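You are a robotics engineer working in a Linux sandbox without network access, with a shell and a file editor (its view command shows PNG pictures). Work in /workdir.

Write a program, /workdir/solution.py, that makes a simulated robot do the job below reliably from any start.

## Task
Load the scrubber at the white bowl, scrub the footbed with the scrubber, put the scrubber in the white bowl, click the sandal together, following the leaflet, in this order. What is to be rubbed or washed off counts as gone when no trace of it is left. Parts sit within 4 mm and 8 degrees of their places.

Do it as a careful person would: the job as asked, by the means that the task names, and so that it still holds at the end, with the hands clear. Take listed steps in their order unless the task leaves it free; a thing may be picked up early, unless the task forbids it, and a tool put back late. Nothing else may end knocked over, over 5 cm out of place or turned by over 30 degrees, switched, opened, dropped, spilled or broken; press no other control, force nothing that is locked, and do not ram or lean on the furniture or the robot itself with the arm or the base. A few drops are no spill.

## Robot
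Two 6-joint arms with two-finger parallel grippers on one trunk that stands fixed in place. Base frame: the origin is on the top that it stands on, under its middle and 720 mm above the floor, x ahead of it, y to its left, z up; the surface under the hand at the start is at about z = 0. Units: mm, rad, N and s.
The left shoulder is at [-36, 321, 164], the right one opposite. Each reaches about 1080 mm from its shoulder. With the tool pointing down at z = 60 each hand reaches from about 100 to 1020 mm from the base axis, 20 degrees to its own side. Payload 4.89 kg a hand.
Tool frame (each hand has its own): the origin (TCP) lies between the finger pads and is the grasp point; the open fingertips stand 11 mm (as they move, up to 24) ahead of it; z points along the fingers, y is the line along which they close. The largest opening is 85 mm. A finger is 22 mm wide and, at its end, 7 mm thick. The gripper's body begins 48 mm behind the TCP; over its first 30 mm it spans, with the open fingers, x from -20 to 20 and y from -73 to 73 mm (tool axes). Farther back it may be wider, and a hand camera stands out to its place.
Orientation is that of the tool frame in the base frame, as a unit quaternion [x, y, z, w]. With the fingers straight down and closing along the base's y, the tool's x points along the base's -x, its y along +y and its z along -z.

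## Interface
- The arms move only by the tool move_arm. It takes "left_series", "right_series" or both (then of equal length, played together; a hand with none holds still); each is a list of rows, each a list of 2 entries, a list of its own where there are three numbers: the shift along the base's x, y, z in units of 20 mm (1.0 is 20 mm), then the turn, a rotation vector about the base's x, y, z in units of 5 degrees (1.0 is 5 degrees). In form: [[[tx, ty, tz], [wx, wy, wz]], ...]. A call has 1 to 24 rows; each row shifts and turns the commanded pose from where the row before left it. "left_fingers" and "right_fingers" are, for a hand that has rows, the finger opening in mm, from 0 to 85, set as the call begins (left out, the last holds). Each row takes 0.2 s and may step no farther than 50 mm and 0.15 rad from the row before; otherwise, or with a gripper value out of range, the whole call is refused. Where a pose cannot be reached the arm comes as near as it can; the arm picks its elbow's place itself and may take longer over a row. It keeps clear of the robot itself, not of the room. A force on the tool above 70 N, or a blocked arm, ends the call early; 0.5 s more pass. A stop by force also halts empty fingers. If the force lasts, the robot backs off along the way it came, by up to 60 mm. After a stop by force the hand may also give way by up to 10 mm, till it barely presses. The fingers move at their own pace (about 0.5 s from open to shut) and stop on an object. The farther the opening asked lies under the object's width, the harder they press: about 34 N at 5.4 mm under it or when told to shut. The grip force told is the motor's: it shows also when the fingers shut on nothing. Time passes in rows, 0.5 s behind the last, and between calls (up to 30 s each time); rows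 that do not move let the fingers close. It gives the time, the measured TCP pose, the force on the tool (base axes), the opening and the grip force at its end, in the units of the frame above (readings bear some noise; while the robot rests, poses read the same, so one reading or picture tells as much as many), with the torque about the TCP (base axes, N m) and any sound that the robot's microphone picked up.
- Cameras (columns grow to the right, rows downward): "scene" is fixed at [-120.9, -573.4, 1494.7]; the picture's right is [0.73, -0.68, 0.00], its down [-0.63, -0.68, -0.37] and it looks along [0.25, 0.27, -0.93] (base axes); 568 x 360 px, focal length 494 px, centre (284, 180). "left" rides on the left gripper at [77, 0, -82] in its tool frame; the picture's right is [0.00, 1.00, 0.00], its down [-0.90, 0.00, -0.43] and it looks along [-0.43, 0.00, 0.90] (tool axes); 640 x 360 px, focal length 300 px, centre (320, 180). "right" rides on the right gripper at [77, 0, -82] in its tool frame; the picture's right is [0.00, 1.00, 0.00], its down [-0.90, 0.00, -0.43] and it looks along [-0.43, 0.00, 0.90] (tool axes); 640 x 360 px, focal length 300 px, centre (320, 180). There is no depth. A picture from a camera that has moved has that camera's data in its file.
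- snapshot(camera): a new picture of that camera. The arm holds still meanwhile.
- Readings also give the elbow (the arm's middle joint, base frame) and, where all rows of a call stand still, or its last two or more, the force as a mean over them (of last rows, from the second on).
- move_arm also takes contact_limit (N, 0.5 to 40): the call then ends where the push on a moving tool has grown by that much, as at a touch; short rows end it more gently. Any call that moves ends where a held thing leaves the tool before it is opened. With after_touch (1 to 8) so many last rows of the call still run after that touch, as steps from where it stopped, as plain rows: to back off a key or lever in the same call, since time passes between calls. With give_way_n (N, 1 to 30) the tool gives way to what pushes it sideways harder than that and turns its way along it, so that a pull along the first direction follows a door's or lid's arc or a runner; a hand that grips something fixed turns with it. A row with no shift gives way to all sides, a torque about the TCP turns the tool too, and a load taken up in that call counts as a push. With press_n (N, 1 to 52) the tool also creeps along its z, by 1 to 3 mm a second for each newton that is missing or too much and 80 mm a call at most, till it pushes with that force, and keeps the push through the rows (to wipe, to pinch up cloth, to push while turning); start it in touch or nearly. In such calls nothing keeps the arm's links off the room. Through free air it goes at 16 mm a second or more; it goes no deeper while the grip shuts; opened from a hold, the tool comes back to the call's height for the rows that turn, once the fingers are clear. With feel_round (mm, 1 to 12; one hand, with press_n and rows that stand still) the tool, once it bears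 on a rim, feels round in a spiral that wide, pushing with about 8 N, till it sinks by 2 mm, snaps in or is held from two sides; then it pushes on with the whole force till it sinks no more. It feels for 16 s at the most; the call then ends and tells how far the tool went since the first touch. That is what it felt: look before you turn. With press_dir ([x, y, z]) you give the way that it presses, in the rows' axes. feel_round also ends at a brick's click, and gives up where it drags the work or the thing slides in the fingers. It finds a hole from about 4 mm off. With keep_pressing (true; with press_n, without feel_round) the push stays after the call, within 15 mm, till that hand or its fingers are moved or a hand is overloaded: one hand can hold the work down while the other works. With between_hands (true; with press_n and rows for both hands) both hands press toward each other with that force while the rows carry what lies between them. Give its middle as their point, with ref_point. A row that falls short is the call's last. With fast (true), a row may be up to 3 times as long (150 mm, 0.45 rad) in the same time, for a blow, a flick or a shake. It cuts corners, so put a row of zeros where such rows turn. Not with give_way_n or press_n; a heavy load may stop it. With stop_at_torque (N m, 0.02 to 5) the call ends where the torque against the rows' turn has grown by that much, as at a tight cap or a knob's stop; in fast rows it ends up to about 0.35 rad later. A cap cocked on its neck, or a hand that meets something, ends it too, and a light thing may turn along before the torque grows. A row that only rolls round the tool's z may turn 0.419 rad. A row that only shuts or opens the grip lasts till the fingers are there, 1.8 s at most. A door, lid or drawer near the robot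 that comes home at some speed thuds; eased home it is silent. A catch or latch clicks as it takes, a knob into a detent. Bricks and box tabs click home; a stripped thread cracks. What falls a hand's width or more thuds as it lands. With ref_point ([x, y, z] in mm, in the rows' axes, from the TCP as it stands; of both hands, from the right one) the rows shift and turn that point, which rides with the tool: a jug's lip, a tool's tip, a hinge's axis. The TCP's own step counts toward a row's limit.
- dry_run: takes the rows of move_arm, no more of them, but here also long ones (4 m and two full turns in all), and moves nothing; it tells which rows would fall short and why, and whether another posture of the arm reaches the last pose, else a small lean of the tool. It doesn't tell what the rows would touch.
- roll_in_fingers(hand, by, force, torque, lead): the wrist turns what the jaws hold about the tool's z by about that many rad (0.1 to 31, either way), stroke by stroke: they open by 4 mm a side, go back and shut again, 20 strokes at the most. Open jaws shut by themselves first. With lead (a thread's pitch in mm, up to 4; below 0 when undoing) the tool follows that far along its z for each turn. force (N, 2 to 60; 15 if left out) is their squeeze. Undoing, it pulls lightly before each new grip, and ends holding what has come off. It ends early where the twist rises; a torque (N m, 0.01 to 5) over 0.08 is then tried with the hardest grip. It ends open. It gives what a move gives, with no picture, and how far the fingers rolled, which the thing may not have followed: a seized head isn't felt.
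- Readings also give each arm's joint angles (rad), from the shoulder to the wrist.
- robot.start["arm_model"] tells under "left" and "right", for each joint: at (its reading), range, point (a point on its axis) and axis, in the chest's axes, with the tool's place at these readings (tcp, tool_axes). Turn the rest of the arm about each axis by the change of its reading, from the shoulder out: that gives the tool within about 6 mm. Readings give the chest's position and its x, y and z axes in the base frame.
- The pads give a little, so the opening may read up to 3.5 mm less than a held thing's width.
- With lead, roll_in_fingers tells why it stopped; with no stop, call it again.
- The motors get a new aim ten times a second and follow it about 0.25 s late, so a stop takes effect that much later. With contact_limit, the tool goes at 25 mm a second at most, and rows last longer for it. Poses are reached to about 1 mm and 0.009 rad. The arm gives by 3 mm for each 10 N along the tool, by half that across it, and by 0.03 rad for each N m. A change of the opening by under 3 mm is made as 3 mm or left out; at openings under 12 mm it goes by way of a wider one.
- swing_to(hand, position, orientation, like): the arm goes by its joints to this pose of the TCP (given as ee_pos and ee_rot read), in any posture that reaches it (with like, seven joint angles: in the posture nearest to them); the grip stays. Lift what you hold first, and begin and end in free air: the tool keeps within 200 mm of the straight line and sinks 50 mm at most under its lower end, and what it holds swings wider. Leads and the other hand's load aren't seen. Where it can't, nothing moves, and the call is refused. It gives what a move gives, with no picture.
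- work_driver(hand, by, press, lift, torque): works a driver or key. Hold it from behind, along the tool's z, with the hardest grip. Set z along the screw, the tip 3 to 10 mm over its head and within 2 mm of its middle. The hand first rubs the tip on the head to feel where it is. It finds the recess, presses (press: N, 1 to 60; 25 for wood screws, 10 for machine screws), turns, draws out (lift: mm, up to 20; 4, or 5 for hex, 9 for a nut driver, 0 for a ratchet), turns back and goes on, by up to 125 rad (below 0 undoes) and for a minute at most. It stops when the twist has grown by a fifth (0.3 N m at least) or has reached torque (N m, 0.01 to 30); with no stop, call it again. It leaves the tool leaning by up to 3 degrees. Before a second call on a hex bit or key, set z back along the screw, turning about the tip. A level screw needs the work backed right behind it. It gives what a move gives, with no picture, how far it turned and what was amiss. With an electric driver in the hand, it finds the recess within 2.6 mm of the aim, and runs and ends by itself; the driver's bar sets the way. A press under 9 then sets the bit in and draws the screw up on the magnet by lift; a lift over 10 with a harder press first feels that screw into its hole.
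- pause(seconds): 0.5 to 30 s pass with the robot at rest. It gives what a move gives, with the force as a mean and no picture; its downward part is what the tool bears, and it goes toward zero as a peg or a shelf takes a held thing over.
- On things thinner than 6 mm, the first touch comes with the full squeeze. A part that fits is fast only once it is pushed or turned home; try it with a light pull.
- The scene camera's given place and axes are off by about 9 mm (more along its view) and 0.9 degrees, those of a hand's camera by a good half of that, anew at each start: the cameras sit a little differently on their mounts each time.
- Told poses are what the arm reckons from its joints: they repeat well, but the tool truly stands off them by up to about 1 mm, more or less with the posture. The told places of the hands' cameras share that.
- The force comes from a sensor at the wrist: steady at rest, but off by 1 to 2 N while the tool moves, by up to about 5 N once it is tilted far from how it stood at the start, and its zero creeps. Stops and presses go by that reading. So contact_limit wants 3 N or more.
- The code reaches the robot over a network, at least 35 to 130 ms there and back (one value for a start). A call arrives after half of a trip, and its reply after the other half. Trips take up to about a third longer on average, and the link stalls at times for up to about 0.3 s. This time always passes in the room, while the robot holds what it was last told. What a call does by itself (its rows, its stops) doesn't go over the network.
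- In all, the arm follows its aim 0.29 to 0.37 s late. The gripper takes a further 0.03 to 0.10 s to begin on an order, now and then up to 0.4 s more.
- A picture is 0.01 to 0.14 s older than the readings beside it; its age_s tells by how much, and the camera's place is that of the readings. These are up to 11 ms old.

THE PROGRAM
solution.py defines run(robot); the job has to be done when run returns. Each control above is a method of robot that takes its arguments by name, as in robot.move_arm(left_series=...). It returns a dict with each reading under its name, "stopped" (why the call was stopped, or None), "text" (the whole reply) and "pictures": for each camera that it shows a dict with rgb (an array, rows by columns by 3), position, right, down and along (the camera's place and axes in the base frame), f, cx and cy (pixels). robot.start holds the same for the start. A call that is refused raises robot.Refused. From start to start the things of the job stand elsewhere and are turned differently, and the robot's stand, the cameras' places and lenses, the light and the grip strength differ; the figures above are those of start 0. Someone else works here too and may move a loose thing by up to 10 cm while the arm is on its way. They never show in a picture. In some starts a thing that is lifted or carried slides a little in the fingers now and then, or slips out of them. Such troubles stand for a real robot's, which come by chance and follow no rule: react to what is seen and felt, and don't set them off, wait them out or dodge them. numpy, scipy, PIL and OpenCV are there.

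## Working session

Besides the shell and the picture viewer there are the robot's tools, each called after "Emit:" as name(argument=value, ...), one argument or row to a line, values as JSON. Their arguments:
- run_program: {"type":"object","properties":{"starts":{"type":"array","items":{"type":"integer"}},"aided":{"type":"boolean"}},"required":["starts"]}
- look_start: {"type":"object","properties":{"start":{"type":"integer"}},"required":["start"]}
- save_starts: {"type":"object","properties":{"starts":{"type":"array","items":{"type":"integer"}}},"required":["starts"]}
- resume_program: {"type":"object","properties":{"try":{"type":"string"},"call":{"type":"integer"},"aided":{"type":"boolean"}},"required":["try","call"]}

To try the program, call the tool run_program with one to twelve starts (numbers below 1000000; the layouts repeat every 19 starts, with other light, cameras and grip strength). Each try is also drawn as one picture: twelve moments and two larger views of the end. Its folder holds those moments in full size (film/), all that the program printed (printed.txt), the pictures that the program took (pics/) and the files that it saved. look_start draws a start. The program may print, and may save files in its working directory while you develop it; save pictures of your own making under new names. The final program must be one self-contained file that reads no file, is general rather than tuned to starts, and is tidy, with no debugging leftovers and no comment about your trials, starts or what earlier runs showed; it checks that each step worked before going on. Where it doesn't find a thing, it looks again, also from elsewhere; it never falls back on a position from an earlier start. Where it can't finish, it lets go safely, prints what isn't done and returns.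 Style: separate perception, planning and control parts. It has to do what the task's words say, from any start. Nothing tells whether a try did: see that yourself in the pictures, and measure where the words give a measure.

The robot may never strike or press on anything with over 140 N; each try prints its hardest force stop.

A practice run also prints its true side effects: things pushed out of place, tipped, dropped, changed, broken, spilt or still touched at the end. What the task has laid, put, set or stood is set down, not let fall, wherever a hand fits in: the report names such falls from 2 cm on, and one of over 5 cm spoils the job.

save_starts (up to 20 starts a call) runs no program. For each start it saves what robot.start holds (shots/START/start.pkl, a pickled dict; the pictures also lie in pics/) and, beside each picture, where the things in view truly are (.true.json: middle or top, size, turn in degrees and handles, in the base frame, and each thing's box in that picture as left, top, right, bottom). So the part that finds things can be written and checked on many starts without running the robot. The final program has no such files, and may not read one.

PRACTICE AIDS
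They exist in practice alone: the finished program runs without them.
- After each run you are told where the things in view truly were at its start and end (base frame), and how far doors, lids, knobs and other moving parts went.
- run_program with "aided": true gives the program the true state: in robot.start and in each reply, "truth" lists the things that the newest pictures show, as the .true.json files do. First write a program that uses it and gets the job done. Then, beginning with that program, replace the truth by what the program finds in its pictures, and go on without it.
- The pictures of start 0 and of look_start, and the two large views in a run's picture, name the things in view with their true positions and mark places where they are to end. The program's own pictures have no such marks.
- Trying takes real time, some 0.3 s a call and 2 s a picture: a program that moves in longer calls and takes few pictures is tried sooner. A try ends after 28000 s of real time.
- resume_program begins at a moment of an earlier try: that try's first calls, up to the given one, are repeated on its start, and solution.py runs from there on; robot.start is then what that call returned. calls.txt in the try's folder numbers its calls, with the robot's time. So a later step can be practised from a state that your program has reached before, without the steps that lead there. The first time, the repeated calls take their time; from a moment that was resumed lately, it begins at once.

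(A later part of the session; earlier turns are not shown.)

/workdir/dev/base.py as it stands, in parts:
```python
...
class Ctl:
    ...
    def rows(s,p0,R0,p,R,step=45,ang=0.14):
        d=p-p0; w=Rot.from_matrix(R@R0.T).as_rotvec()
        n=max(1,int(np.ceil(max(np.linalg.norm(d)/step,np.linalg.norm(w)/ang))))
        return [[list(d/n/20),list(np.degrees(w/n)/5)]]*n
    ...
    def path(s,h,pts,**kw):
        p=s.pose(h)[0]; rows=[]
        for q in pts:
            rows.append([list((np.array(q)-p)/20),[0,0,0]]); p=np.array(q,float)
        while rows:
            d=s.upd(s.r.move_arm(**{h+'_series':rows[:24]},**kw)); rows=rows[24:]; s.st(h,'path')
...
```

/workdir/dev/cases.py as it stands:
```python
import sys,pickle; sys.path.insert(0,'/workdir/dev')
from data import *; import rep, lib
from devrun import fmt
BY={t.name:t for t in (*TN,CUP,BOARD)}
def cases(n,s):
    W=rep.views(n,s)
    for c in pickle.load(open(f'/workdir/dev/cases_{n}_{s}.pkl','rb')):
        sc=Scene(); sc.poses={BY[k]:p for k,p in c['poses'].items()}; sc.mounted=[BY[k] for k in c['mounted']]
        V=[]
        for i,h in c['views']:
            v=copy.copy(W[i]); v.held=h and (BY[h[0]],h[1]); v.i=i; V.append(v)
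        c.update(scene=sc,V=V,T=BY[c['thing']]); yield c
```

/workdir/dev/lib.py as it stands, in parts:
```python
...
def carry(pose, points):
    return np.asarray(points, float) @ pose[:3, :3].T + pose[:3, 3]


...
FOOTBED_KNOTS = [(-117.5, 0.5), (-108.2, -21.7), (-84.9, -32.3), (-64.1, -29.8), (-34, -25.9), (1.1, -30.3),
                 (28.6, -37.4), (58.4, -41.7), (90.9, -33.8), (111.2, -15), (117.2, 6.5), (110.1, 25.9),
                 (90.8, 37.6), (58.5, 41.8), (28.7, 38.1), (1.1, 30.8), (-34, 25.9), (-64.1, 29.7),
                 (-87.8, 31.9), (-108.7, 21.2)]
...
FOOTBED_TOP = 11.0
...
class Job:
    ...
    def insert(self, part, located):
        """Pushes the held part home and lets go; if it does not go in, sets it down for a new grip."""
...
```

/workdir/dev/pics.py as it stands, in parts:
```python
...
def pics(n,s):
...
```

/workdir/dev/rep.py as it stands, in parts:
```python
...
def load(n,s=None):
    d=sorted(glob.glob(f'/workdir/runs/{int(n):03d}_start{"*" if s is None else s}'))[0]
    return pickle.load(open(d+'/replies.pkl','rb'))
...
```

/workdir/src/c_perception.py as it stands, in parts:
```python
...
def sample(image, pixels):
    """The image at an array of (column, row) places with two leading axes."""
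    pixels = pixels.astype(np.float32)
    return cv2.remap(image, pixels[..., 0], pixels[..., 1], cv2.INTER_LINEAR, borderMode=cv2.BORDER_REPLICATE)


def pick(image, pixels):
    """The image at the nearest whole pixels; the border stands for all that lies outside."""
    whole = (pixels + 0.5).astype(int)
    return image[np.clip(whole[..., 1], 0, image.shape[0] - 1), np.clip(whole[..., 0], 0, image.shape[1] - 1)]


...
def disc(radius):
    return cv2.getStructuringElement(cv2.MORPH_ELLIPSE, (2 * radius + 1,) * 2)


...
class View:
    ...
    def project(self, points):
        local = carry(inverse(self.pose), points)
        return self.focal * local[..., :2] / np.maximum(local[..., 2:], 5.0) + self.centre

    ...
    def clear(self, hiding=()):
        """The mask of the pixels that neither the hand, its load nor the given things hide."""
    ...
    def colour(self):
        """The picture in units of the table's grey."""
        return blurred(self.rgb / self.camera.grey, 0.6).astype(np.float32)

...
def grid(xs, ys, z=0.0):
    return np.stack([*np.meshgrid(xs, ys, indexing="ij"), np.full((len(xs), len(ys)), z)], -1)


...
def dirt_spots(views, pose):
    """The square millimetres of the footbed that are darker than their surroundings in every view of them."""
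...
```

Emit:
run_program(
  starts=[222,223,224,225,226,227,228,229,230,231,232,233],
)

```text
start 222: the program ran to its end; ended at 605 s after 405 calls; force stops 0; side effects: none; picture: runs/031_start222/film.png
truly, at the start (base frame, mm): scrubber middle [232.0, 57.0, 43.0], turned -98.0 degrees; white bowl middle [366.0, 184.0, 30.0], turned -78.0 degrees; footbed middle [291.0, -456.0, 22.0], turned -89.0 degrees; black sandal sole middle [218.0, -146.0, 15.0], turned -79.0 degrees; blue heel pad middle [380.0, -592.0, 14.0], turned 179.0 degrees; orange arch pad middle [385.0, -520.0, 14.0], turned -7.0 degrees; green ball pad middle [445.0, -488.0, 14.0], turned -89.0 degrees; wide strap middle [412.0, -333.0, 42.0], turned -89.0 degrees; narrow strap middle [414.0, -408.0, 33.0], turned -89.0 degrees; silver buckle middle [377.0, -474.0, 13.0], turned -89.0 degrees; steel pump dish middle [630.0, 142.0, 95.0], slid to -0.0 (shut 0.0, open 6.0); steel pump collar middle [630.0, 142.0, 48.0], turned -81.0 degrees; yellow hand brush middle [520.0, -38.0, 12.0], turned -73.0 degrees; black left sandal middle [642.0, -118.0, 40.0], turned 45.0 degrees; yellow tape roll middle [480.0, -148.0, 15.0], turned -50.0 degrees; white wipe middle [475.0, -191.0, 30.0], its own corners [[470.0, -113.0, 26.0], [408.0, -255.0, 2.0], [522.0, -279.0, 0.0], [494.0, -119.0, 24.0]], 58% lying open
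truly, at the end (base frame, mm): scrubber middle [365.0, 184.0, 48.0], turned -77.0 degrees; white bowl middle [366.0, 184.0, 30.0], turned -78.0 degrees; footbed middle [216.0, -144.0, 28.0], turned -78.0 degrees; bowl top [366.0, 184.0, 5.0], turned -78.0 degrees; black sandal sole middle [217.0, -144.0, 15.0], turned -78.0 degrees; wide strap middle [216.0, -140.0, 56.0], turned -78.0 degrees; narrow strap middle [229.0, -199.0, 47.0], turned -78.0 degrees; silver buckle middle [216.0, -140.0, 90.0], turned -78.0 degrees
truly, parts that move: steel pump dish slides from 0 (shut) to 6 (open) mm: -0 at the start, -0 to -0 on the way, -0 at the end
Done: look round
Done: load the scrubber and scrub the footbed
Done: put the scrubber in the white bowl
Done: put the green pad in
Done: put the orange pad in
Done: put the blue pad in
Done: put the footbed in
Done: put the narrow strap in
Done: put the wide strap in
Setback: the buckle did not go home
Done: put the buckle in
Done: look the sandal over
The job is done.

start 223: the program ran to its end; ended at 541 s after 369 calls; force stops 0; side effects: none; picture: runs/031_start223/film.png
truly, at the start (base frame, mm): scrubber middle [258.0, 137.0, 43.0], turned -74.0 degrees; white bowl middle [302.0, 305.0, 30.0], turned 47.0 degrees; footbed middle [256.0, -329.0, 22.0], turned -90.0 degrees; bowl top [302.0, 305.0, 5.0], turned 47.0 degrees; black sandal sole middle [230.0, 9.0, 15.0], turned 16.0 degrees; blue heel pad middle [432.0, -421.0, 14.0], turned -124.0 degrees; orange arch pad middle [451.0, -512.0, 6.0], turned 108.0 degrees; green ball pad middle [409.0, -364.0, 14.0], turned -90.0 degrees; wide strap middle [380.0, -209.0, 42.0], turned -90.0 degrees; narrow strap middle [380.0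, -284.0, 33.0], turned -90.0 degrees; silver buckle middle [341.0, -349.0, 13.0], turned -90.0 degrees; green screw cap middle [620.0, -610.0, 165.0], turned -90.0 degrees; blue screw cap middle [630.0, -720.0, 145.0], turned -90.0 degrees; shoe soap bottle middle [620.0, -610.0, 85.0], turned -90.0 degrees; white wipe middle [475.0, -91.0, 30.0], its own corners [[470.0, -13.0, 26.0], [408.0, -155.0, 1.0], [522.0, -179.0, 0.0], [494.0, -19.0, 24.0]], 58% lying open; stain remover spray trigger middle [620.0, -841.0, 180.0], turned to -0.0 degrees (shut 0.0, open 20.0)
truly, at the end (base frame, mm): scrubber middle [302.0, 304.0, 48.0], turned -15.0 degrees; white bowl middle [302.0, 305.0, 30.0], turned 47.0 degrees; footbed middle [229.0, 10.0, 28.0], turned 16.0 degrees; bowl top [302.0, 305.0, 5.0], turned 47.0 degrees; black sandal sole middle [229.0, 10.0, 15.0], turned 16.0 degrees; wide strap middle [225.0, 9.0, 56.0], turned 16.0 degrees; narrow strap middle [283.0, 25.0, 47.0], turned 16.0 degrees; silver buckle middle [225.0, 9.0, 90.0], turned 16.0 degrees; steel pump dish middle [630.0, 242.0, 95.0], slid to -0.0 (shut 0.0, open 6.0)
truly, parts that move: stain remover spray trigger turns from 0 (shut) to 20 (open) degrees: -0 at the start, -0 to -0 on the way, -0 at the end; steel pump dish slides from 0 (shut) to 6 (open) mm: -0 at the start, -0 to -0 on the way, -0 at the end
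Done: look round
Done: load the scrubber and scrub the footbed
Done: put the scrubber in the white bowl
Done: put the green pad in
Done: put the orange pad in
Done: put the blue pad in
Done: put the footbed in
Done: put the narrow strap in
Done: put the wide strap in
Done: put the buckle in
Done: look the sandal over
The job is done.

start 224: the program ran to its end; ended at 662 s after 436 calls; force stops 0; side effects: none; picture: runs/031_start224/film.png
truly, at the start (base frame, mm): scrubber middle [254.0, 110.0, 43.0], turned -78.0 degrees; white bowl middle [342.0, 269.0, 30.0], turned -129.0 degrees; footbed middle [270.0, -350.0, 22.0], turned -95.0 degrees; black sandal sole middle [231.0, -78.0, 15.0], turned -164.0 degrees; blue heel pad middle [423.0, -490.0, 14.0], turned -141.0 degrees; orange arch pad middle [350.0, -452.0, 14.0], turned -95.0 degrees; green ball pad middle [420.0, -397.0, 14.0], turned -95.0 degrees; wide strap middle [403.0, -240.0, 42.0], turned -95.0 degrees; narrow strap middle [392.0, -330.0, 22.0], turned 75.0 degrees; silver buckle middle [351.0, -393.0, 13.0], turned -134.0 degrees; white wipe middle [475.0, -91.0, 30.0], its own corners [[470.0, -13.0, 26.0], [408.0, -155.0, 2.0], [522.0, -179.0, 0.0], [494.0, -19.0, 24.0]], 58% lying open; black left sandal middle [642.0, -18.0, 40.0], turned 45.0 degrees; yellow hand brush middle [520.0, 62.0, 12.0], turned -73.0 degrees; yellow tape roll middle [480.0, -48.0, 15.0], turned -50.0 degrees; horsehair polish brush middle [300.0, -880.0, 19.0], turned -78.0 degrees; steel dish for used swabs middle [300.0, -700.0, 9.0], turned -2.0 degrees
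truly, at the end (base frame, mm): scrubber middle [341.0, 268.0, 48.0], turned -31.0 degrees; white bowl middle [342.0, 269.0, 30.0], turned -129.0 degrees; footbed middle [232.0, -78.0, 28.0], turned -164.0 degrees; bowl top [342.0, 269.0, 5.0], turned -129.0 degrees; black sandal sole middle [232.0, -77.0, 15.0], turned -164.0 degrees; wide strap middle [236.0, -76.0, 56.0], turned -164.0 degrees; narrow strap middle [179.0, -93.0, 47.0], turned -164.0 degrees; silver buckle middle [236.0, -76.0, 90.0], turned -164.0 degrees; steel pump dish middle [630.0, 242.0, 95.0], slid to -0.0 (shut 0.0, open 6.0)
truly, parts that move: stain remover spray trigger turns from 0 (shut) to 20 (open) degrees: -0 at the start, -0 to -0 on the way, -0 at the end; steel pump dish slides from 0 (shut) to 6 (open) mm: -0 at the start, -0 to -0 on the way, -0 at the end
Done: look round
Done: load the scrubber and scrub the footbed
Done: put the scrubber in the white bowl
Done: put the green pad in
Done: put the orange pad in
Done: put the blue pad in
Done: put the footbed in
Done: put the narrow strap in
Done: put the wide strap in
Done: put the buckle in
Done: look the sandal over
The job is done.

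start 225: the program ran to its end; ended at 515 s after 373 calls; force stops 0; side effects: none; picture: runs/031_start225/film.png
truly, at the start (base frame, mm): scrubber middle [257.0, 164.0, 43.0], turned -70.0 degrees; white bowl middle [327.0, 277.0, 30.0], turned 89.0 degrees; footbed middle [265.0, -352.0, 22.0], turned -86.0 degrees; black sandal sole middle [304.0, -38.0, 15.0], turned -87.0 degrees; blue heel pad middle [427.0, -450.0, 14.0], turned -86.0 degrees; orange arch pad middle [357.0, -428.0, 14.0], turned -74.0 degrees; green ball pad middle [458.0, -371.0, 13.0], turned 52.0 degrees; narrow strap middle [384.0, -298.0, 33.0], turned -86.0 degrees; silver buckle middle [351.0, -366.0, 13.0], turned -86.0 degrees; yellow hand brush middle [520.0, 62.0, 12.0], turned -73.0 degrees; black left sandal middle [642.0, -18.0, 40.0], turned 45.0 degrees; white wipe middle [475.0, -91.0, 30.0], its own corners [[470.0, -13.0, 26.0], [408.0, -155.0, 2.0], [522.0, -179.0, 0.0], [494.0, -19.0, 24.0]], 58% lying open; yellow tape roll middle [480.0, -48.0, 15.0], turned -50.0 degrees; steel pump dish middle [630.0, 242.0, 95.0], slid to -0.0 (shut 0.0, open 6.0); steel pump collar middle [630.0, 242.0, 48.0], turned -81.0 degrees; stain remover spray trigger middle [620.0, -841.0, 180.0], turned to -0.0 degrees (shut 0.0, open 20.0)
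truly, at the end (base frame, mm): scrubber middle [325.0, 276.0, 48.0], turned -45.0 degrees; white bowl middle [327.0, 277.0, 30.0], turned 89.0 degrees; footbed middle [305.0, -36.0, 28.0], turned -87.0 degrees; bowl top [327.0, 277.0, 5.0], turned 89.0 degrees; black sandal sole middle [305.0, -37.0, 15.0], turned -87.0 degrees; wide strap middle [305.0, -32.0, 56.0], turned -88.0 degrees; narrow strap middle [308.0, -92.0, 47.0], turned -88.0 degrees; silver buckle middle [305.0, -32.0, 90.0], turned -88.0 degrees; steel pump dish middle [630.0, 242.0, 95.0], slid to -0.0 (shut 0.0, open 6.0)
truly, parts that move: steel pump dish slides from 0 (shut) to 6 (open) mm: -0 at the start, -0 to -0 on the way, -0 at the end; stain remover spray trigger turns from 0 (shut) to 20 (open) degrees: -0 at the start, -0 to -0 on the way, -0 at the end
Done: look round
Done: load the scrubber and scrub the footbed
Done: put the scrubber in the white bowl
Done: put the green pad in
Done: put the orange pad in
Done: put the blue pad in
Done: put the footbed in
Done: put the narrow strap in
Done: put the wide strap in
Done: put the buckle in
Done: look the sandal over
The job is done.

start 226: the program ran to its end; ended at 497 s after 374 calls; force stops 0; side effects: none; picture: runs/031_start226/film.png
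truly, at the start (base frame, mm): scrubber middle [252.0, 142.0, 43.0], turned -90.0 degrees; white bowl middle [305.0, 304.0, 30.0], turned -68.0 degrees; footbed middle [276.0, -346.0, 22.0], turned -89.0 degrees; black sandal sole middle [230.0, -41.0, 15.0], turned -83.0 degrees; blue heel pad middle [453.0, -484.0, 14.0], turned -34.0 degrees; orange arch pad middle [366.0, -439.0, 14.0], turned -89.0 degrees; green ball pad middle [444.0, -408.0, 14.0], turned -155.0 degrees; wide strap middle [398.0, -223.0, 42.0], turned -89.0 degrees; narrow strap middle [399.0, -298.0, 33.0], turned -89.0 degrees; silver buckle middle [362.0, -364.0, 13.0], turned -89.0 degrees; white wipe middle [475.0, -91.0, 30.0], its own corners [[470.0, -13.0, 26.0], [408.0, -155.0, 2.0], [522.0, -179.0, 0.0], [494.0, -19.0, 24.0]], 58% lying open; yellow tape roll middle [480.0, -48.0, 15.0], turned -50.0 degrees; yellow hand brush middle [520.0, 62.0, 12.0], turned -73.0 degrees; black left sandal middle [642.0, -18.0, 40.0], turned 45.0 degrees; pale blue toothbrush middle [415.0, 91.0, 7.0], turned 95.0 degrees; stain remover spray trigger middle [620.0, -841.0, 180.0], turned to -0.0 degrees (shut 0.0, open 20.0)
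truly, at the end (base frame, mm): scrubber middle [305.0, 302.0, 48.0], turned -48.0 degrees; white bowl middle [305.0, 304.0, 30.0], turned -68.0 degrees; footbed middle [230.0, -39.0, 28.0], turned -83.0 degrees; bowl top [305.0, 304.0, 5.0], turned -68.0 degrees; black sandal sole middle [230.0, -39.0, 15.0], turned -83.0 degrees; wide strap middle [230.0, -35.0, 56.0], turned -83.0 degrees; narrow strap middle [238.0, -94.0, 47.0], turned -83.0 degrees; silver buckle middle [230.0, -35.0, 90.0], turned -83.0 degrees; steel pump dish middle [630.0, 242.0, 95.0], slid to -0.0 (shut 0.0, open 6.0)
truly, parts that move: stain remover spray trigger turns from 0 (shut) to 20 (open) degrees: -0 at the start, -0 to -0 on the way, -0 at the end; steel pump dish slides from 0 (shut) to 6 (open) mm: -0 at the start, -0 to -0 on the way, -0 at the end
Done: look round
Done: load the scrubber and scrub the footbed
Done: put the scrubber in the white bowl
Done: put the green pad in
Done: put the orange pad in
Done: put the blue pad in
Done: put the footbed in
Done: put the narrow strap in
Done: put the wide strap in
Done: put the buckle in
Done: look the sandal over
The job is done.

start 227: the program ran to its end; ended at 524 s after 372 calls; force stops 0; side effects: none; picture: runs/031_start227/film.png
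truly, at the start (base frame, mm): scrubber middle [246.0, 116.0, 43.0], turned -75.0 degrees; white bowl middle [361.0, 282.0, 30.0], turned 40.0 degrees; footbed middle [240.0, -341.0, 22.0], turned -93.0 degrees; bowl top [361.0, 282.0, 5.0], turned 40.0 degrees; black sandal sole middle [235.0, -84.0, 15.0], turned 164.0 degrees; blue heel pad middle [389.0, -458.0, 14.0], turned -93.0 degrees; orange arch pad middle [323.0, -440.0, 14.0], turned -93.0 degrees; green ball pad middle [393.0, -367.0, 14.0], turned -55.0 degrees; wide strap middle [369.0, -227.0, 42.0], turned -93.0 degrees; narrow strap middle [365.0, -302.0, 33.0], turned -93.0 degrees; silver buckle middle [324.0, -364.0, 13.0], turned -93.0 degrees; white wipe middle [475.0, -91.0, 30.0], its own corners [[470.0, -13.0, 26.0], [408.0, -155.0, 2.0], [522.0, -179.0, 0.0], [494.0, -19.0, 24.0]], 58% lying open; yellow tape roll middle [480.0, -48.0, 15.0], turned -50.0 degrees; black left sandal middle [642.0, -18.0, 40.0], turned 45.0 degrees; yellow hand brush middle [520.0, 62.0, 12.0], turned -73.0 degrees; horsehair polish brush middle [300.0, -880.0, 19.0], turned -78.0 degrees
truly, at the end (base frame, mm): scrubber middle [361.0, 281.0, 48.0], turned -32.0 degrees; white bowl middle [361.0, 282.0, 30.0], turned 40.0 degrees; footbed middle [237.0, -84.0, 28.0], turned 163.0 degrees; bowl top [361.0, 282.0, 5.0], turned 40.0 degrees; black sandal sole middle [236.0, -84.0, 15.0], turned 163.0 degrees; wide strap middle [241.0, -86.0, 56.0], turned -17.0 degrees; narrow strap middle [183.0, -69.0, 47.0], turned -16.0 degrees; silver buckle middle [241.0, -86.0, 90.0], turned -16.0 degrees; steel pump dish middle [630.0, 242.0, 95.0], slid to -0.0 (shut 0.0, open 6.0)
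truly, parts that move: stain remover spray trigger turns from 0 (shut) to 20 (open) degrees: -0 at the start, -0 to -0 on the way, -0 at the end; steel pump dish slides from 0 (shut) to 6 (open) mm: -0 at the start, -0 to -0 on the way, -0 at the end
Done: look round
Done: load the scrubber and scrub the footbed
Done: put the scrubber in the white bowl
Done: put the green pad in
Done: put the orange pad in
Done: put the blue pad in
Done: put the footbed in
Done: put the narrow strap in
Done: put the wide strap in
Done: put the buckle in
Done: look the sandal over
The job is done.

start 228: the program ran to its end; ended at 582 s after 406 calls; force stops 0; side effects: none; picture: runs/031_start228/film.png
truly, at the start (base frame, mm): scrubber middle [237.0, 155.0, 43.0], turned -73.0 degrees; white bowl middle [253.0, 276.0, 30.0], turned -10.0 degrees; footbed middle [267.0, -356.0, 22.0], turned -90.0 degrees; black sandal sole middle [230.0, -41.0, 15.0], turned 118.0 degrees; blue heel pad middle [442.0, -468.0, 14.0], turned -172.0 degrees; orange arch pad middle [329.0, -505.0, 12.0], turned -178.0 degrees; green ball pad middle [420.0, -390.0, 14.0], turned -90.0 degrees; wide strap middle [447.0, -221.0, 25.0], turned 37.0 degrees; narrow strap middle [390.0, -310.0, 33.0], turned -90.0 degrees; silver buckle middle [343.0, -421.0, 13.0], turned 58.0 degrees; white wipe middle [475.0, -91.0, 30.0], its own corners [[470.0, -13.0, 26.0], [408.0, -155.0, 2.0], [522.0, -179.0, 0.0], [494.0, -19.0, 24.0]], 58% lying open; yellow tape roll middle [480.0, -48.0, 15.0], turned -50.0 degrees; yellow hand brush middle [520.0, 62.0, 12.0], turned -73.0 degrees; pale blue toothbrush middle [415.0, 91.0, 7.0], turned 95.0 degrees; horsehair polish brush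 middle [300.0, -880.0, 19.0], turned -78.0 degrees
truly, at the end (base frame, mm): scrubber middle [253.0, 275.0, 48.0], turned -37.0 degrees; white bowl middle [253.0, 276.0, 30.0], turned -10.0 degrees; footbed middle [232.0, -42.0, 28.0], turned 117.0 degrees; bowl top [253.0, 276.0, 5.0], turned -10.0 degrees; black sandal sole middle [231.0, -42.0, 15.0], turned 118.0 degrees; wide strap middle [233.0, -46.0, 56.0], turned -62.0 degrees; narrow strap middle [205.0, 7.0, 47.0], turned -62.0 degrees; silver buckle middle [233.0, -46.0, 90.0], turned 118.0 degrees; steel pump dish middle [630.0, 242.0, 95.0], slid to -0.0 (shut 0.0, open 6.0)
truly, parts that move: steel pump dish slides from 0 (shut) to 6 (open) mm: -0 at the start, -0 to -0 on the way, -0 at the end
Done: look round
Done: load the scrubber and scrub the footbed
Done: put the scrubber in the white bowl
Done: put the green pad in
Done: put the orange pad in
Done: put the blue pad in
Done: put the footbed in
Done: put the narrow strap in
Done: put the wide strap in
Done: put the buckle in
Done: look the sandal over
The job is done.

start 229: the program ran to its end; ended at 601 s after 412 calls; force stops 0; side effects: none; picture: runs/031_start229/film.png
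truly, at the start (base frame, mm): white bowl middle [325.0, 222.0, 30.0], turned -36.0 degrees; footbed middle [255.0, -406.0, 22.0], turned -86.0 degrees; bowl top [325.0, 222.0, 5.0], turned -36.0 degrees; black sandal sole middle [239.0, -96.0, 15.0], turned 89.0 degrees; blue heel pad middle [434.0, -541.0, 13.0], turned 108.0 degrees; orange arch pad middle [344.0, -513.0, 14.0], turned -19.0 degrees; green ball pad middle [433.0, -423.0, 14.0], turned -36.0 degrees; wide strap middle [415.0, -290.0, 29.0], turned -49.0 degrees; narrow strap middle [375.0, -352.0, 33.0], turned -86.0 degrees; silver buckle middle [342.0, -419.0, 13.0], turned -86.0 degrees; steel pump dish middle [630.0, 192.0, 95.0], slid to -0.0 (shut 0.0, open 6.0); yellow hand brush middle [520.0, 12.0, 12.0], turned -73.0 degrees; steel pump collar middle [630.0, 192.0, 48.0], turned -81.0 degrees; black left sandal middle [642.0, -68.0, 40.0], turned 45.0 degrees; white wipe middle [475.0, -141.0, 30.0], its own corners [[470.0, -63.0, 26.0], [408.0, -205.0, 2.0], [522.0, -229.0, 0.0], [494.0, -69.0, 24.0]], 58% lying open; yellow tape roll middle [480.0, -98.0, 15.0], turned -50.0 degrees
truly, at the end (base frame, mm): scrubber middle [324.0, 222.0, 48.0], turned -34.0 degrees; white bowl middle [325.0, 222.0, 30.0], turned -36.0 degrees; footbed middle [239.0, -97.0, 28.0], turned 89.0 degrees; bowl top [325.0, 222.0, 5.0], turned -36.0 degrees; black sandal sole middle [239.0, -96.0, 15.0], turned 89.0 degrees; wide strap middle [239.0, -101.0, 56.0], turned -90.0 degrees; narrow strap middle [240.0, -41.0, 47.0], turned -91.0 degrees; silver buckle middle [239.0, -101.0, 90.0], turned -90.0 degrees
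truly, parts that move: steel pump dish slides from 0 (shut) to 6 (open) mm: -0 at the start, -0 to -0 on the way, -0 at the end
Done: look round
Done: load the scrubber and scrub the footbed
Done: put the scrubber in the white bowl
Done: put the green pad in
Done: put the orange pad in
Done: put the blue pad in
Done: put the footbed in
The narrow strap is not where it was.
Done: put the narrow strap in
Done: put the wide strap in
Done: put the buckle in
Done: look the sandal over
The job is done.

start 230: the program ran to its end; ended at 609 s after 420 calls; force stops 0; side effects: none; picture: runs/031_start230/film.png
truly, at the start (base frame, mm): scrubber middle [255.0, 155.0, 43.0], turned -87.0 degrees; white bowl middle [351.0, 257.0, 30.0], turned -89.0 degrees; footbed middle [249.0, -358.0, 22.0], turned -91.0 degrees; bowl top [351.0, 257.0, 5.0], turned -89.0 degrees; black sandal sole middle [269.0, -110.0, 15.0], turned -4.0 degrees; blue heel pad middle [419.0, -454.0, 14.0], turned -162.0 degrees; orange arch pad middle [417.0, -509.0, 12.0], turned -3.0 degrees; green ball pad middle [401.0, -394.0, 14.0], turned -91.0 degrees; wide strap middle [399.0, -256.0, 29.0], turned -62.0 degrees; narrow strap middle [372.0, -314.0, 33.0], turned -91.0 degrees; silver buckle middle [334.0, -378.0, 13.0], turned -91.0 degrees; white wipe middle [475.0, -91.0, 30.0], its own corners [[470.0, -13.0, 26.0], [408.0, -155.0, 2.0], [522.0, -179.0, 0.0], [494.0, -19.0, 24.0]], 58% lying open; yellow tape roll middle [480.0, -48.0, 15.0], turned -50.0 degrees; yellow hand brush middle [520.0, 62.0, 12.0], turned -73.0 degrees; pale blue toothbrush middle [415.0, 91.0, 7.0], turned 95.0 degrees; stain remover spray trigger middle [620.0, -841.0, 180.0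], turned to -0.0 degrees (shut 0.0, open 20.0)
truly, at the end (base frame, mm): scrubber middle [350.0, 257.0, 48.0], turned -74.0 degrees; white bowl middle [351.0, 257.0, 30.0], turned -89.0 degrees; footbed middle [267.0, -109.0, 28.0], turned -4.0 degrees; bowl top [351.0, 257.0, 5.0], turned -89.0 degrees; black sandal sole middle [268.0, -110.0, 15.0], turned -4.0 degrees; wide strap middle [263.0, -109.0, 56.0], turned -4.0 degrees; narrow strap middle [323.0, -113.0, 47.0], turned -4.0 degrees; silver buckle middle [263.0, -109.0, 90.0], turned -4.0 degrees
truly, parts that move: stain remover spray trigger turns from 0 (shut) to 20 (open) degrees: -0 at the start, -0 to -0 on the way, -0 at the end; steel pump dish slides from 0 (shut) to 6 (open) mm: -0 at the start, -0 to -0 on the way, -0 at the end
Done: look round
Done: load the scrubber and scrub the footbed
Done: put the scrubber in the white bowl
Done: put the green pad in
Done: put the orange pad in
Done: put the blue pad in
Done: put the footbed in
Done: put the narrow strap in
Done: put the wide strap in
Done: put the buckle in
Done: look the sandal over
The job is done.

start 231: the program ran to its end; ended at 575 s after 391 calls; force stops 0; side effects: none; picture: runs/031_start231/film.png
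truly, at the start (base frame, mm): white bowl middle [309.0, 303.0, 30.0], turned -98.0 degrees; footbed middle [267.0, -356.0, 22.0], turned -90.0 degrees; bowl top [309.0, 303.0, 5.0], turned -98.0 degrees; black sandal sole middle [221.0, -54.0, 15.0], turned -41.0 degrees; blue heel pad middle [422.0, -465.0, 14.0], turned -90.0 degrees; orange arch pad middle [359.0, -503.0, 13.0], turned -6.0 degrees; green ball pad middle [420.0, -390.0, 14.0], turned -90.0 degrees; wide strap middle [390.0, -235.0, 42.0], turned -90.0 degrees; narrow strap middle [390.0, -310.0, 33.0], turned -90.0 degrees; silver buckle middle [355.0, -422.0, 13.0], turned -49.0 degrees; white wipe middle [475.0, -91.0, 30.0], its own corners [[470.0, -13.0, 26.0], [408.0, -155.0, 2.0], [522.0, -179.0, 0.0], [494.0, -19.0, 24.0]], 58% lying open; yellow tape roll middle [480.0, -48.0, 15.0], turned -50.0 degrees; yellow hand brush middle [520.0, 62.0, 12.0], turned -73.0 degrees; black left sandal middle [642.0, -18.0, 40.0], turned 45.0 degrees; pale blue toothbrush middle [415.0, 91.0, 7.0], turned 95.0 degrees; horsehair polish brush middle [300.0, -880.0, 19.0], turned -78.0 degrees
truly, at the end (base frame, mm): scrubber middle [308.0, 302.0, 48.0], turned -33.0 degrees; white bowl middle [309.0, 303.0, 30.0], turned -98.0 degrees; footbed middle [221.0, -51.0, 28.0], turned -41.0 degrees; bowl top [309.0, 303.0, 5.0], turned -98.0 degrees; black sandal sole middle [221.0, -52.0, 15.0], turned -41.0 degrees; wide strap middle [218.0, -49.0, 56.0], turned -41.0 degrees; narrow strap middle [263.0, -88.0, 47.0], turned -40.0 degrees; silver buckle middle [218.0, -49.0, 90.0], turned -41.0 degrees; steel pump dish middle [630.0, 242.0, 95.0], slid to -0.0 (shut 0.0, open 6.0)
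truly, parts that move: steel pump dish slides from 0 (shut) to 6 (open) mm: -0 at the start, -0 to -0 on the way, -0 at the end
Done: look round
Done: load the scrubber and scrub the footbed
Done: put the scrubber in the white bowl
Done: put the green pad in
Done: put the orange pad in
Done: put the blue pad in
Done: put the footbed in
Done: put the narrow strap in
Done: put the wide strap in
Done: put the buckle in
Done: look the sandal over
The job is done.

start 232: the program ran to its end; ended at 735 s after 502 calls; force stops 0; side effects: none; picture: runs/031_start232/film.png
truly, at the start (base frame, mm): white bowl middle [357.0, 308.0, 30.0], turned 16.0 degrees; footbed middle [231.0, -344.0, 22.0], turned -98.0 degrees; bowl top [357.0, 308.0, 5.0], turned 16.0 degrees; black sandal sole middle [222.0, -37.0, 15.0], turned 79.0 degrees; blue heel pad middle [369.0, -475.0, 14.0], turned -98.0 degrees; orange arch pad middle [300.0, -480.0, 14.0], turned 32.0 degrees; green ball pad middle [378.0, -400.0, 14.0], turned -98.0 degrees; wide strap middle [370.0, -243.0, 42.0], turned -98.0 degrees; narrow strap middle [360.0, -317.0, 33.0], turned -98.0 degrees; silver buckle middle [319.0, -403.0, 13.0], turned 74.0 degrees; white wipe middle [475.0, -91.0, 30.0], its own corners [[470.0, -13.0, 26.0], [408.0, -155.0, 2.0], [522.0, -179.0, 0.0], [494.0, -19.0, 24.0]], 58% lying open; yellow tape roll middle [480.0, -48.0, 15.0], turned -50.0 degrees; yellow hand brush middle [520.0, 62.0, 12.0], turned -73.0 degrees; black left sandal middle [642.0, -18.0, 40.0], turned 45.0 degrees; pale blue toothbrush middle [415.0, 91.0, 7.0], turned 95.0 degrees; horsehair polish brush middle [300.0, -880.0, 19.0], turned -78.0 degrees
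truly, at the end (base frame, mm): scrubber middle [357.0, 307.0, 48.0], turned -51.0 degrees; white bowl middle [357.0, 308.0, 30.0], turned 16.0 degrees; footbed middle [223.0, -37.0, 28.0], turned 79.0 degrees; bowl top [357.0, 308.0, 5.0], turned 16.0 degrees; black sandal sole middle [223.0, -37.0, 15.0], turned 79.0 degrees; wide strap middle [222.0, -41.0, 56.0], turned -101.0 degrees; narrow strap middle [233.0, 18.0, 47.0], turned -101.0 degrees; silver buckle middle [222.0, -41.0, 90.0], turned 79.0 degrees
truly, parts that move: steel pump dish slides from 0 (shut) to 6 (open) mm: -0 at the start, -0 to -0 on the way, -0 at the end
Done: look round
Done: load the scrubber and scrub the footbed
Done: put the scrubber in the white bowl
Done: put the green pad in
Done: put the orange pad in
Done: put the blue pad in
Done: put the footbed in
Done: put the narrow strap in
Done: put the wide strap in
Done: put the buckle in
Done: look the sandal over
Not done: get the last marks off the footbed

start 233: the program ran to its end; ended at 555 s after 392 calls; force stops 0; side effects: none; picture: runs/031_start233/film.png
truly, at the start (base frame, mm): scrubber middle [252.0, 115.0, 43.0], turned -60.0 degrees; white bowl middle [351.0, 268.0, 30.0], turned 108.0 degrees; footbed middle [245.0, -362.0, 22.0], turned -87.0 degrees; bowl top [351.0, 268.0, 5.0], turned 108.0 degrees; black sandal sole middle [248.0, -42.0, 15.0], turned -18.0 degrees; blue heel pad middle [443.0, -469.0, 13.0], turned 151.0 degrees; orange arch pad middle [343.0, -485.0, 14.0], turned -33.0 degrees; green ball pad middle [464.0, -377.0, 6.0], turned 162.0 degrees; wide strap middle [362.0, -236.0, 42.0], turned -87.0 degrees; narrow strap middle [366.0, -311.0, 33.0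], turned -87.0 degrees; silver buckle middle [331.0, -377.0, 13.0], turned -87.0 degrees; cream brush cup middle [310.0, -570.0, 48.0], turned -90.0 degrees; green screw cap middle [620.0, -610.0, 165.0], turned -90.0 degrees; white wipe middle [475.0, -91.0, 30.0], its own corners [[470.0, -13.0, 26.0], [408.0, -155.0, 2.0], [522.0, -179.0, 0.0], [494.0, -19.0, 24.0]], 58% lying open; sponge middle [450.0, -610.0, 16.0]; yellow tape roll middle [480.0, -48.0, 15.0], turned -50.0 degrees
truly, at the end (base frame, mm): scrubber middle [350.0, 268.0, 48.0], turned -32.0 degrees; white bowl middle [351.0, 268.0, 30.0], turned 108.0 degrees; footbed middle [247.0, -41.0, 28.0], turned -18.0 degrees; bowl top [351.0, 268.0, 5.0], turned 108.0 degrees; black sandal sole middle [248.0, -41.0, 15.0], turned -18.0 degrees; wide strap middle [243.0, -40.0, 56.0], turned -18.0 degrees; narrow strap middle [301.0, -58.0, 47.0], turned -18.0 degrees; silver buckle middle [243.0, -40.0, 90.0], turned -18.0 degrees; steel pump dish middle [630.0, 242.0, 95.0], slid to -0.0 (shut 0.0, open 6.0)
truly, parts that move: steel pump dish slides from 0 (shut) to 6 (open) mm: -0 at the start, -0 to -0 on the way, -0 at the end
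Done: look round
Done: load the scrubber and scrub the footbed
Done: put the scrubber in the white bowl
Done: put the green pad in
Done: put the orange pad in
Done: put the blue pad in
Done: put the footbed in
Done: put the narrow strap in
Done: put the wide strap in
Done: put the buckle in
Done: look the sandal over
The job is done.
```

```bash
cd /workdir; python3 dev/verify.py 31 222 223 224 225 226 227 228 229 230 231 232 233; cat > /tmp/t.py <<'E'
import sys; sys.path.insert(0,'/workdir/dev')
from pics import *
keep,best,p=pickle.load(open('/tmp/dirt_31_232.pkl','rb')); rows=[]
for V,q in keep:
    spots,seen=dirt_spots(V,q); print(len(spots),seen,fmt(q),spots[:,:2].tolist()[:10])
    cells = grid(np.arange(-120.0, 121,.5), np.arange(-45.0, 46,.5), FOOTBED_TOP); row=[]
    for v in V:
        im=sample(v.colour.mean(axis=2),v.project(carry(q,cells))).T
        m=np.median(im[60:120,60:400]); im=cv2.cvtColor(np.clip(128+(im/m-1)*400,0,255).astype(np.uint8),cv2.COLOR_GRAY2BGR)
        for x,y,_ in spots: im[int((y+45)*2),int((x+120)*2)]=(0,0,255)
        row.append(im)
    rows.append(np.hstack(row))
im=np.vstack(rows); top=np.hstack([v.rgb[...,::-1] for v in V])
cv2.imwrite('/workdir/v/a.png',np.vstack([top,cv2.resize(im,(1280,int(im.shape[0]*1280/im.shape[1])))]))
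E
python3 /tmp/t.py
```

```text
222 ['0mm2/1.2%']
223 ['0mm2/0.7%']
224 ['0mm2/0.2%']
225 ['0mm2/1.3%']
226 ['0mm2/0.2%']
227 ['0mm2/0.1%']
228 ['0mm2/0.7%']
229 ['0mm2/1.4%']
230 ['0mm2/0.1%']
231 ['0mm2/0.5%']
232 ['13mm2/1.3%', '4mm2/1.1%', '14mm2/1.5%', '11mm2/1.4%']
233 ['0mm2/0.7%']
13 0.9725261560578229 (231.6 -344.3 15.3 | 0.0 -0.0 -97.6) [[61.0, -2.0], [62.0, -3.0], [62.0, -2.0], [63.0, -3.0], [63.0, -2.0], [64.0, -3.0], [64.0, -2.0], [64.0, -1.0], [65.0, -3.0], [66.0, -4.0]]
4 0.9776375688842744 (231.2 -346.1 15.0 | 0.0 -0.0 -97.8) [[61.0, -1.0], [62.0, -1.0], [63.0, -1.0], [64.0, -1.0]]
14 0.9718073636291031 (230.2 -344.8 15.2 | 0.0 -0.0 -97.4) [[59.0, -3.0], [60.0, -4.0], [60.0, -3.0], [60.0, -2.0], [61.0, -4.0], [61.0, -3.0], [61.0, -2.0], [62.0, -4.0], [62.0, -3.0], [62.0, -2.0]]
11 0.9755610574235285 (230.9 -345.6 15.0 | 0.0 -0.0 -97.0) [[60.0, -3.0], [60.0, -2.0], [61.0, -4.0], [61.0, -3.0], [61.0, -2.0], [62.0, -3.0], [62.0, -2.0], [63.0, -3.0], [63.0, -2.0], [64.0, -3.0]]
```

View /workdir/v/a.png

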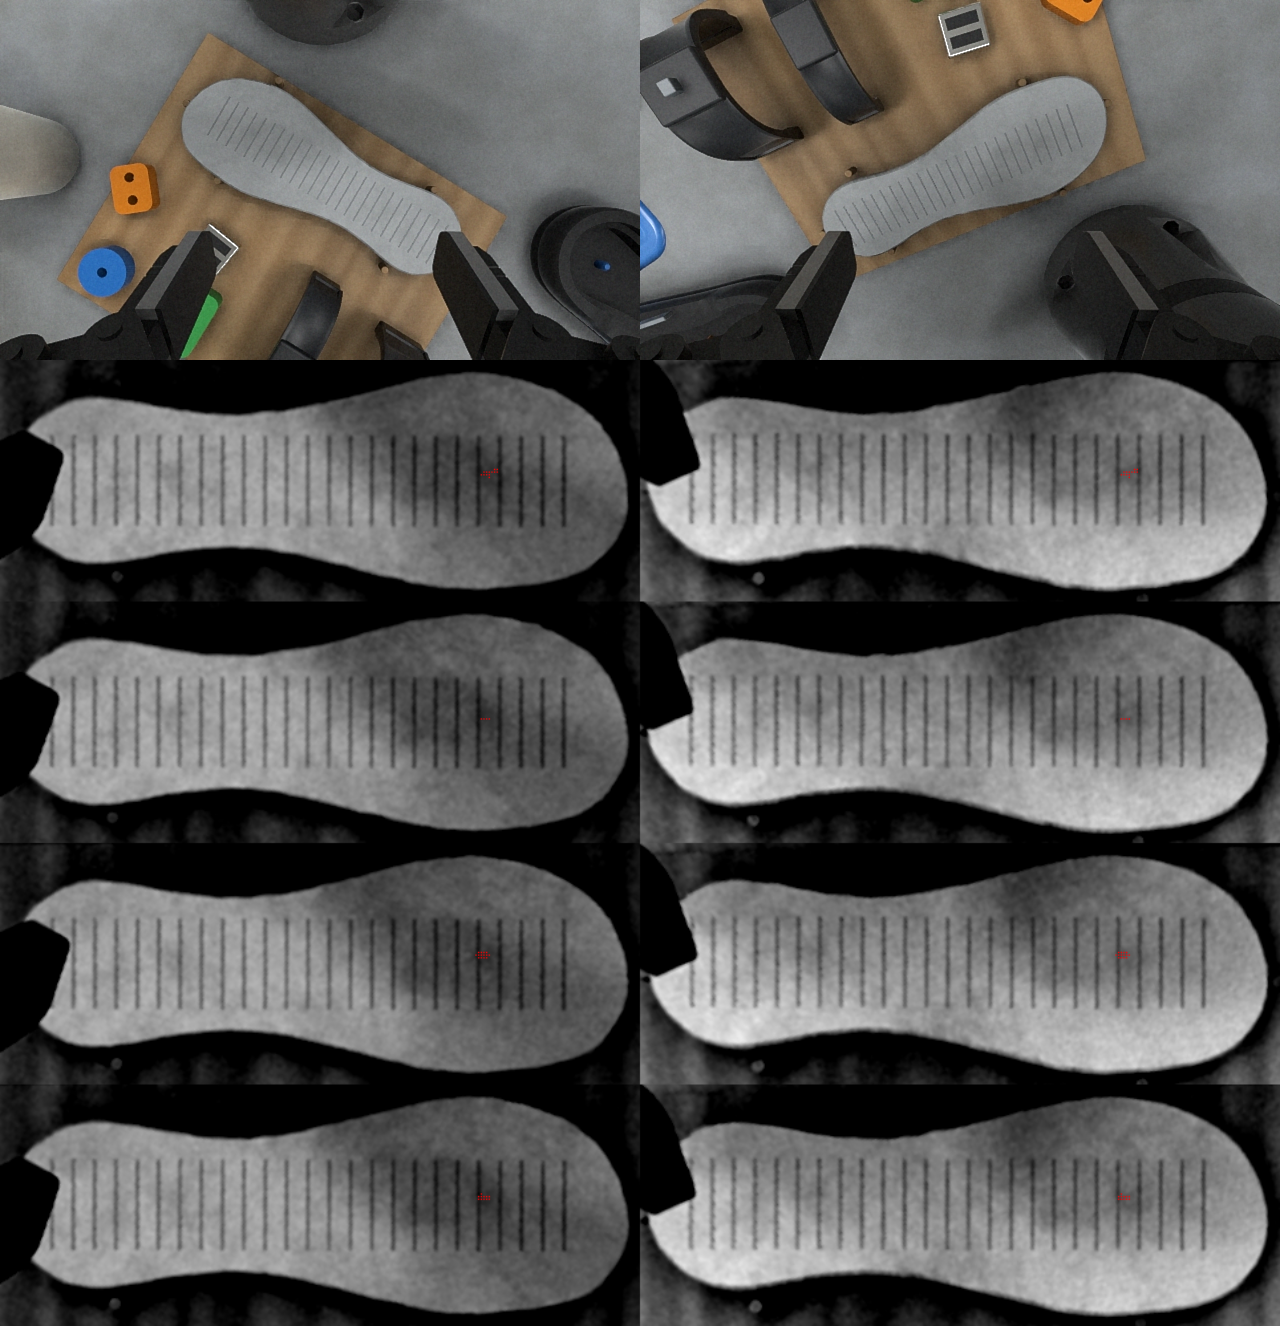

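```bash
cd /workdir; cat > /tmp/t.py <<'E'
import sys,glob; sys.path.insert(0,'/workdir/dev')
from pics import *
cells=grid(np.arange(-120.,121,.5),np.arange(-45.,46,.5),FOOTBED_TOP)
face=np.zeros(cells.shape[:2],np.uint8); cv2.fillPoly(face,[np.round(2*(np.array(FOOTBED_KNOTS)[:,::-1]+(45,120))).astype(np.int32)],1); face=cv2.erode(face,disc(6))
def N(v,p,s=50):
    px=v.project(carry(p,cells)); a=np.log(sample(v.rgb.astype(np.float32).mean(2),px)+1); m=(face*pick(v.clear(),px)).astype(np.float32)
    return (a-cv2.GaussianBlur(a*m,(0,0),s)/(cv2.GaussianBlur(m,(0,0),s)+1e-6))*m,m
C=[];D=[];C2=[];C5=[]
for f in sorted(glob.glob('/tmp/dirt_*.pkl')):
    keep,best,p=pickle.load(open(f,'rb'))
    if not keep: continue
    D.append(N(best,p)); C+=[N(v,keep[-1][1]) for v in keep[-1][0]]
    if len(keep)>2: C2+=[N(v,keep[0][1]) for v in keep[0][0]]; C5+=[N(v,keep[-1][1]) for v in keep[-1][0]]
mean=lambda L:sum(a for a,m in L)/(sum(m for a,m in L)+1e-6)
show=lambda a,g:np.clip(128+a.T*g,0,255).astype(np.uint8)
rows=[np.hstack([show(mean(D),300),show(mean(C),1500)]),np.hstack([show(mean(C2),1000),show(mean(C5),1000)]),np.hstack([show(D[1][0],300),show(D[5][0],300)]),np.hstack([show(D[9][0],300),show(D[20][0],300)])]
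cv2.imwrite('/workdir/v/a.png',cv2.resize(np.vstack(rows),None,fx=1.35,fy=1.35))
E
python3 /tmp/t.py
```

```text
(no output)
```

View /workdir/v/a.png

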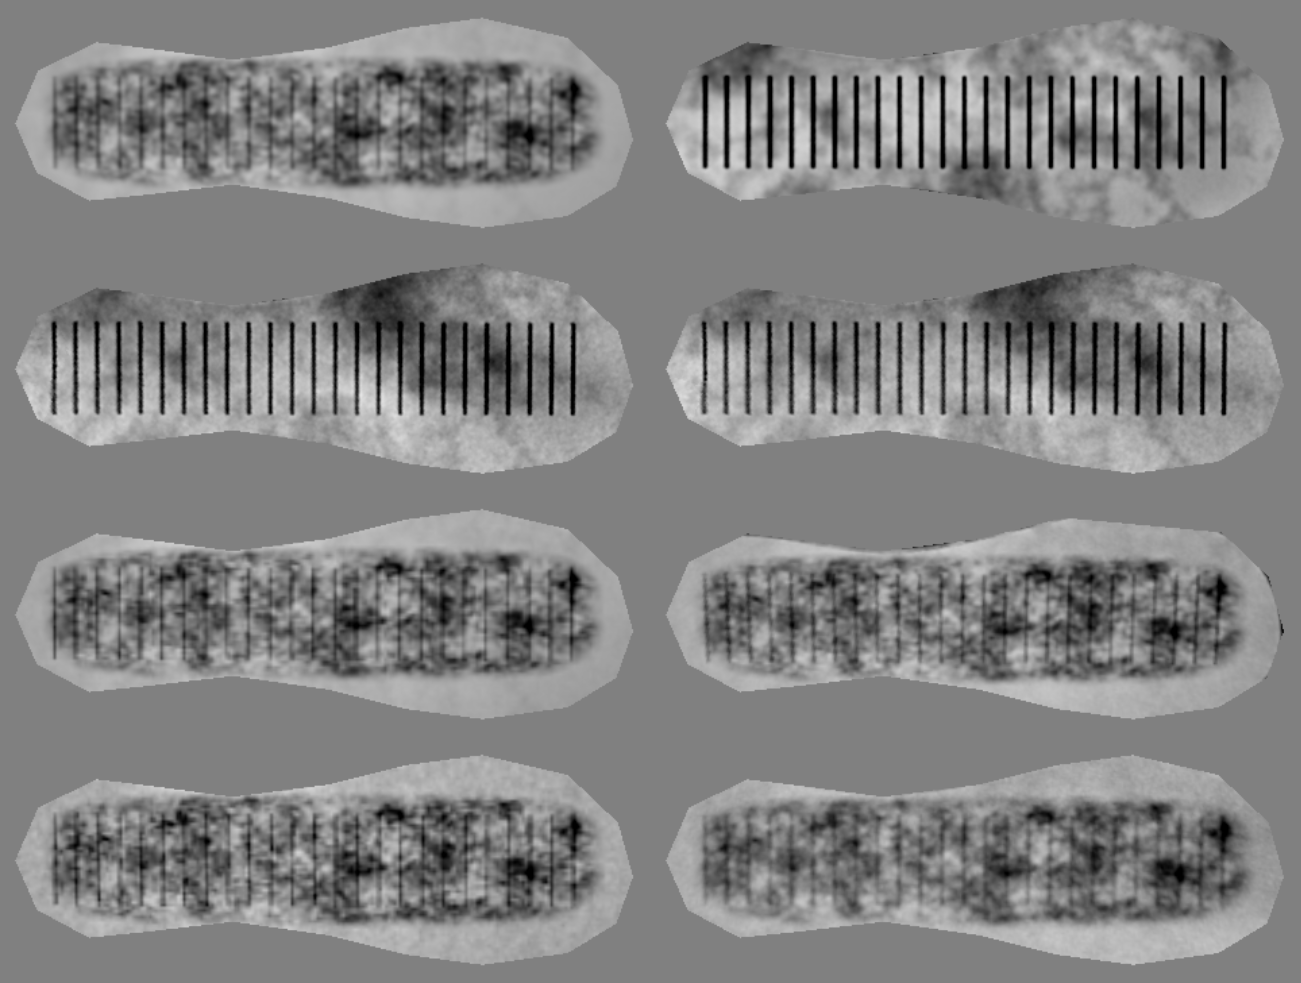

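```bash
cd /workdir; cat > /tmp/t.py <<'E'
import sys,glob; sys.path.insert(0,'/workdir/dev')
from pics import *
import lib
keep,best,p=pickle.load(open('/tmp/dirt_31_232.pkl','rb'))
for V,q in keep:
    r=[]
    for c in (.065,.07,.075,.08):
        lib.DIRT_CONTRAST=c; r.append(len(lib.dirt_spots(V,q)[0]))
    print(r)
W=pics(31,222); pickle.dump(W,open('/tmp/W222.pkl','wb'))
V=W[-20:]
ims=[]
for k,v in enumerate(V):
    im=cv2.resize(v.rgb[...,::-1],(320,180),interpolation=cv2.INTER_AREA); cv2.putText(im,f'{len(W)-20+k} c{v.call}',(2,14),0,.5,(0,255,255),1); ims.append(im); print(len(W)-20+k,fmt(v.tool))
cv2.imwrite('/workdir/v/a.png',np.vstack([np.hstack(ims[i:i+5]) for i in range(0,20,5)]))
E
python3 /tmp/t.py
```

```text
[13, 0, 0, 0]
[4, 0, 0, 0]
[14, 8, 4, 2]
[11, 4, 0, 0]
61 (218.4 -141.4 111.3 | -180.0 -0.2 -169.0)
62 (218.4 -141.2 155.5 | 179.8 0.2 -168.6)
63 (207.6 -86.6 173.8 | -179.9 -0.2 -168.6)
64 (228.8 -194.5 173.8 | -179.9 -0.1 -169.0)
65 (376.2 -471.3 102.4 | -177.4 -0.3 -179.3)
66 (377.4 -475.0 77.4 | 179.9 -0.0 -178.9)
67 (217.7 -141.5 131.0 | 179.9 0.3 -168.8)
68 (206.2 -87.4 175.6 | 179.9 0.2 -168.5)
69 (227.8 -194.9 175.4 | 180.0 -0.0 -168.9)
70 (215.8 -141.5 131.7 | 180.0 -0.0 -168.4)
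71 (417.8 -477.8 62.0 | 180.0 -0.5 149.9)
72 (206.5 -87.2 174.1 | -180.0 -0.2 -168.7)
73 (227.5 -194.6 174.5 | -179.9 -0.1 -168.2)
74 (419.2 -478.7 103.3 | 179.5 0.3 150.0)
75 (420.6 -479.5 78.1 | -179.7 0.1 150.0)
76 (216.3 -141.4 133.0 | -179.9 0.7 -167.9)
77 (215.8 -140.9 182.7 | -179.9 0.3 -167.5)
78 (206.7 -162.4 186.5 | -179.8 -5.4 -119.8)
79 (231.7 -159.1 186.1 | 180.0 -5.6 -44.9)
80 (197.9 -140.1 186.3 | 179.8 -5.4 165.3)
```

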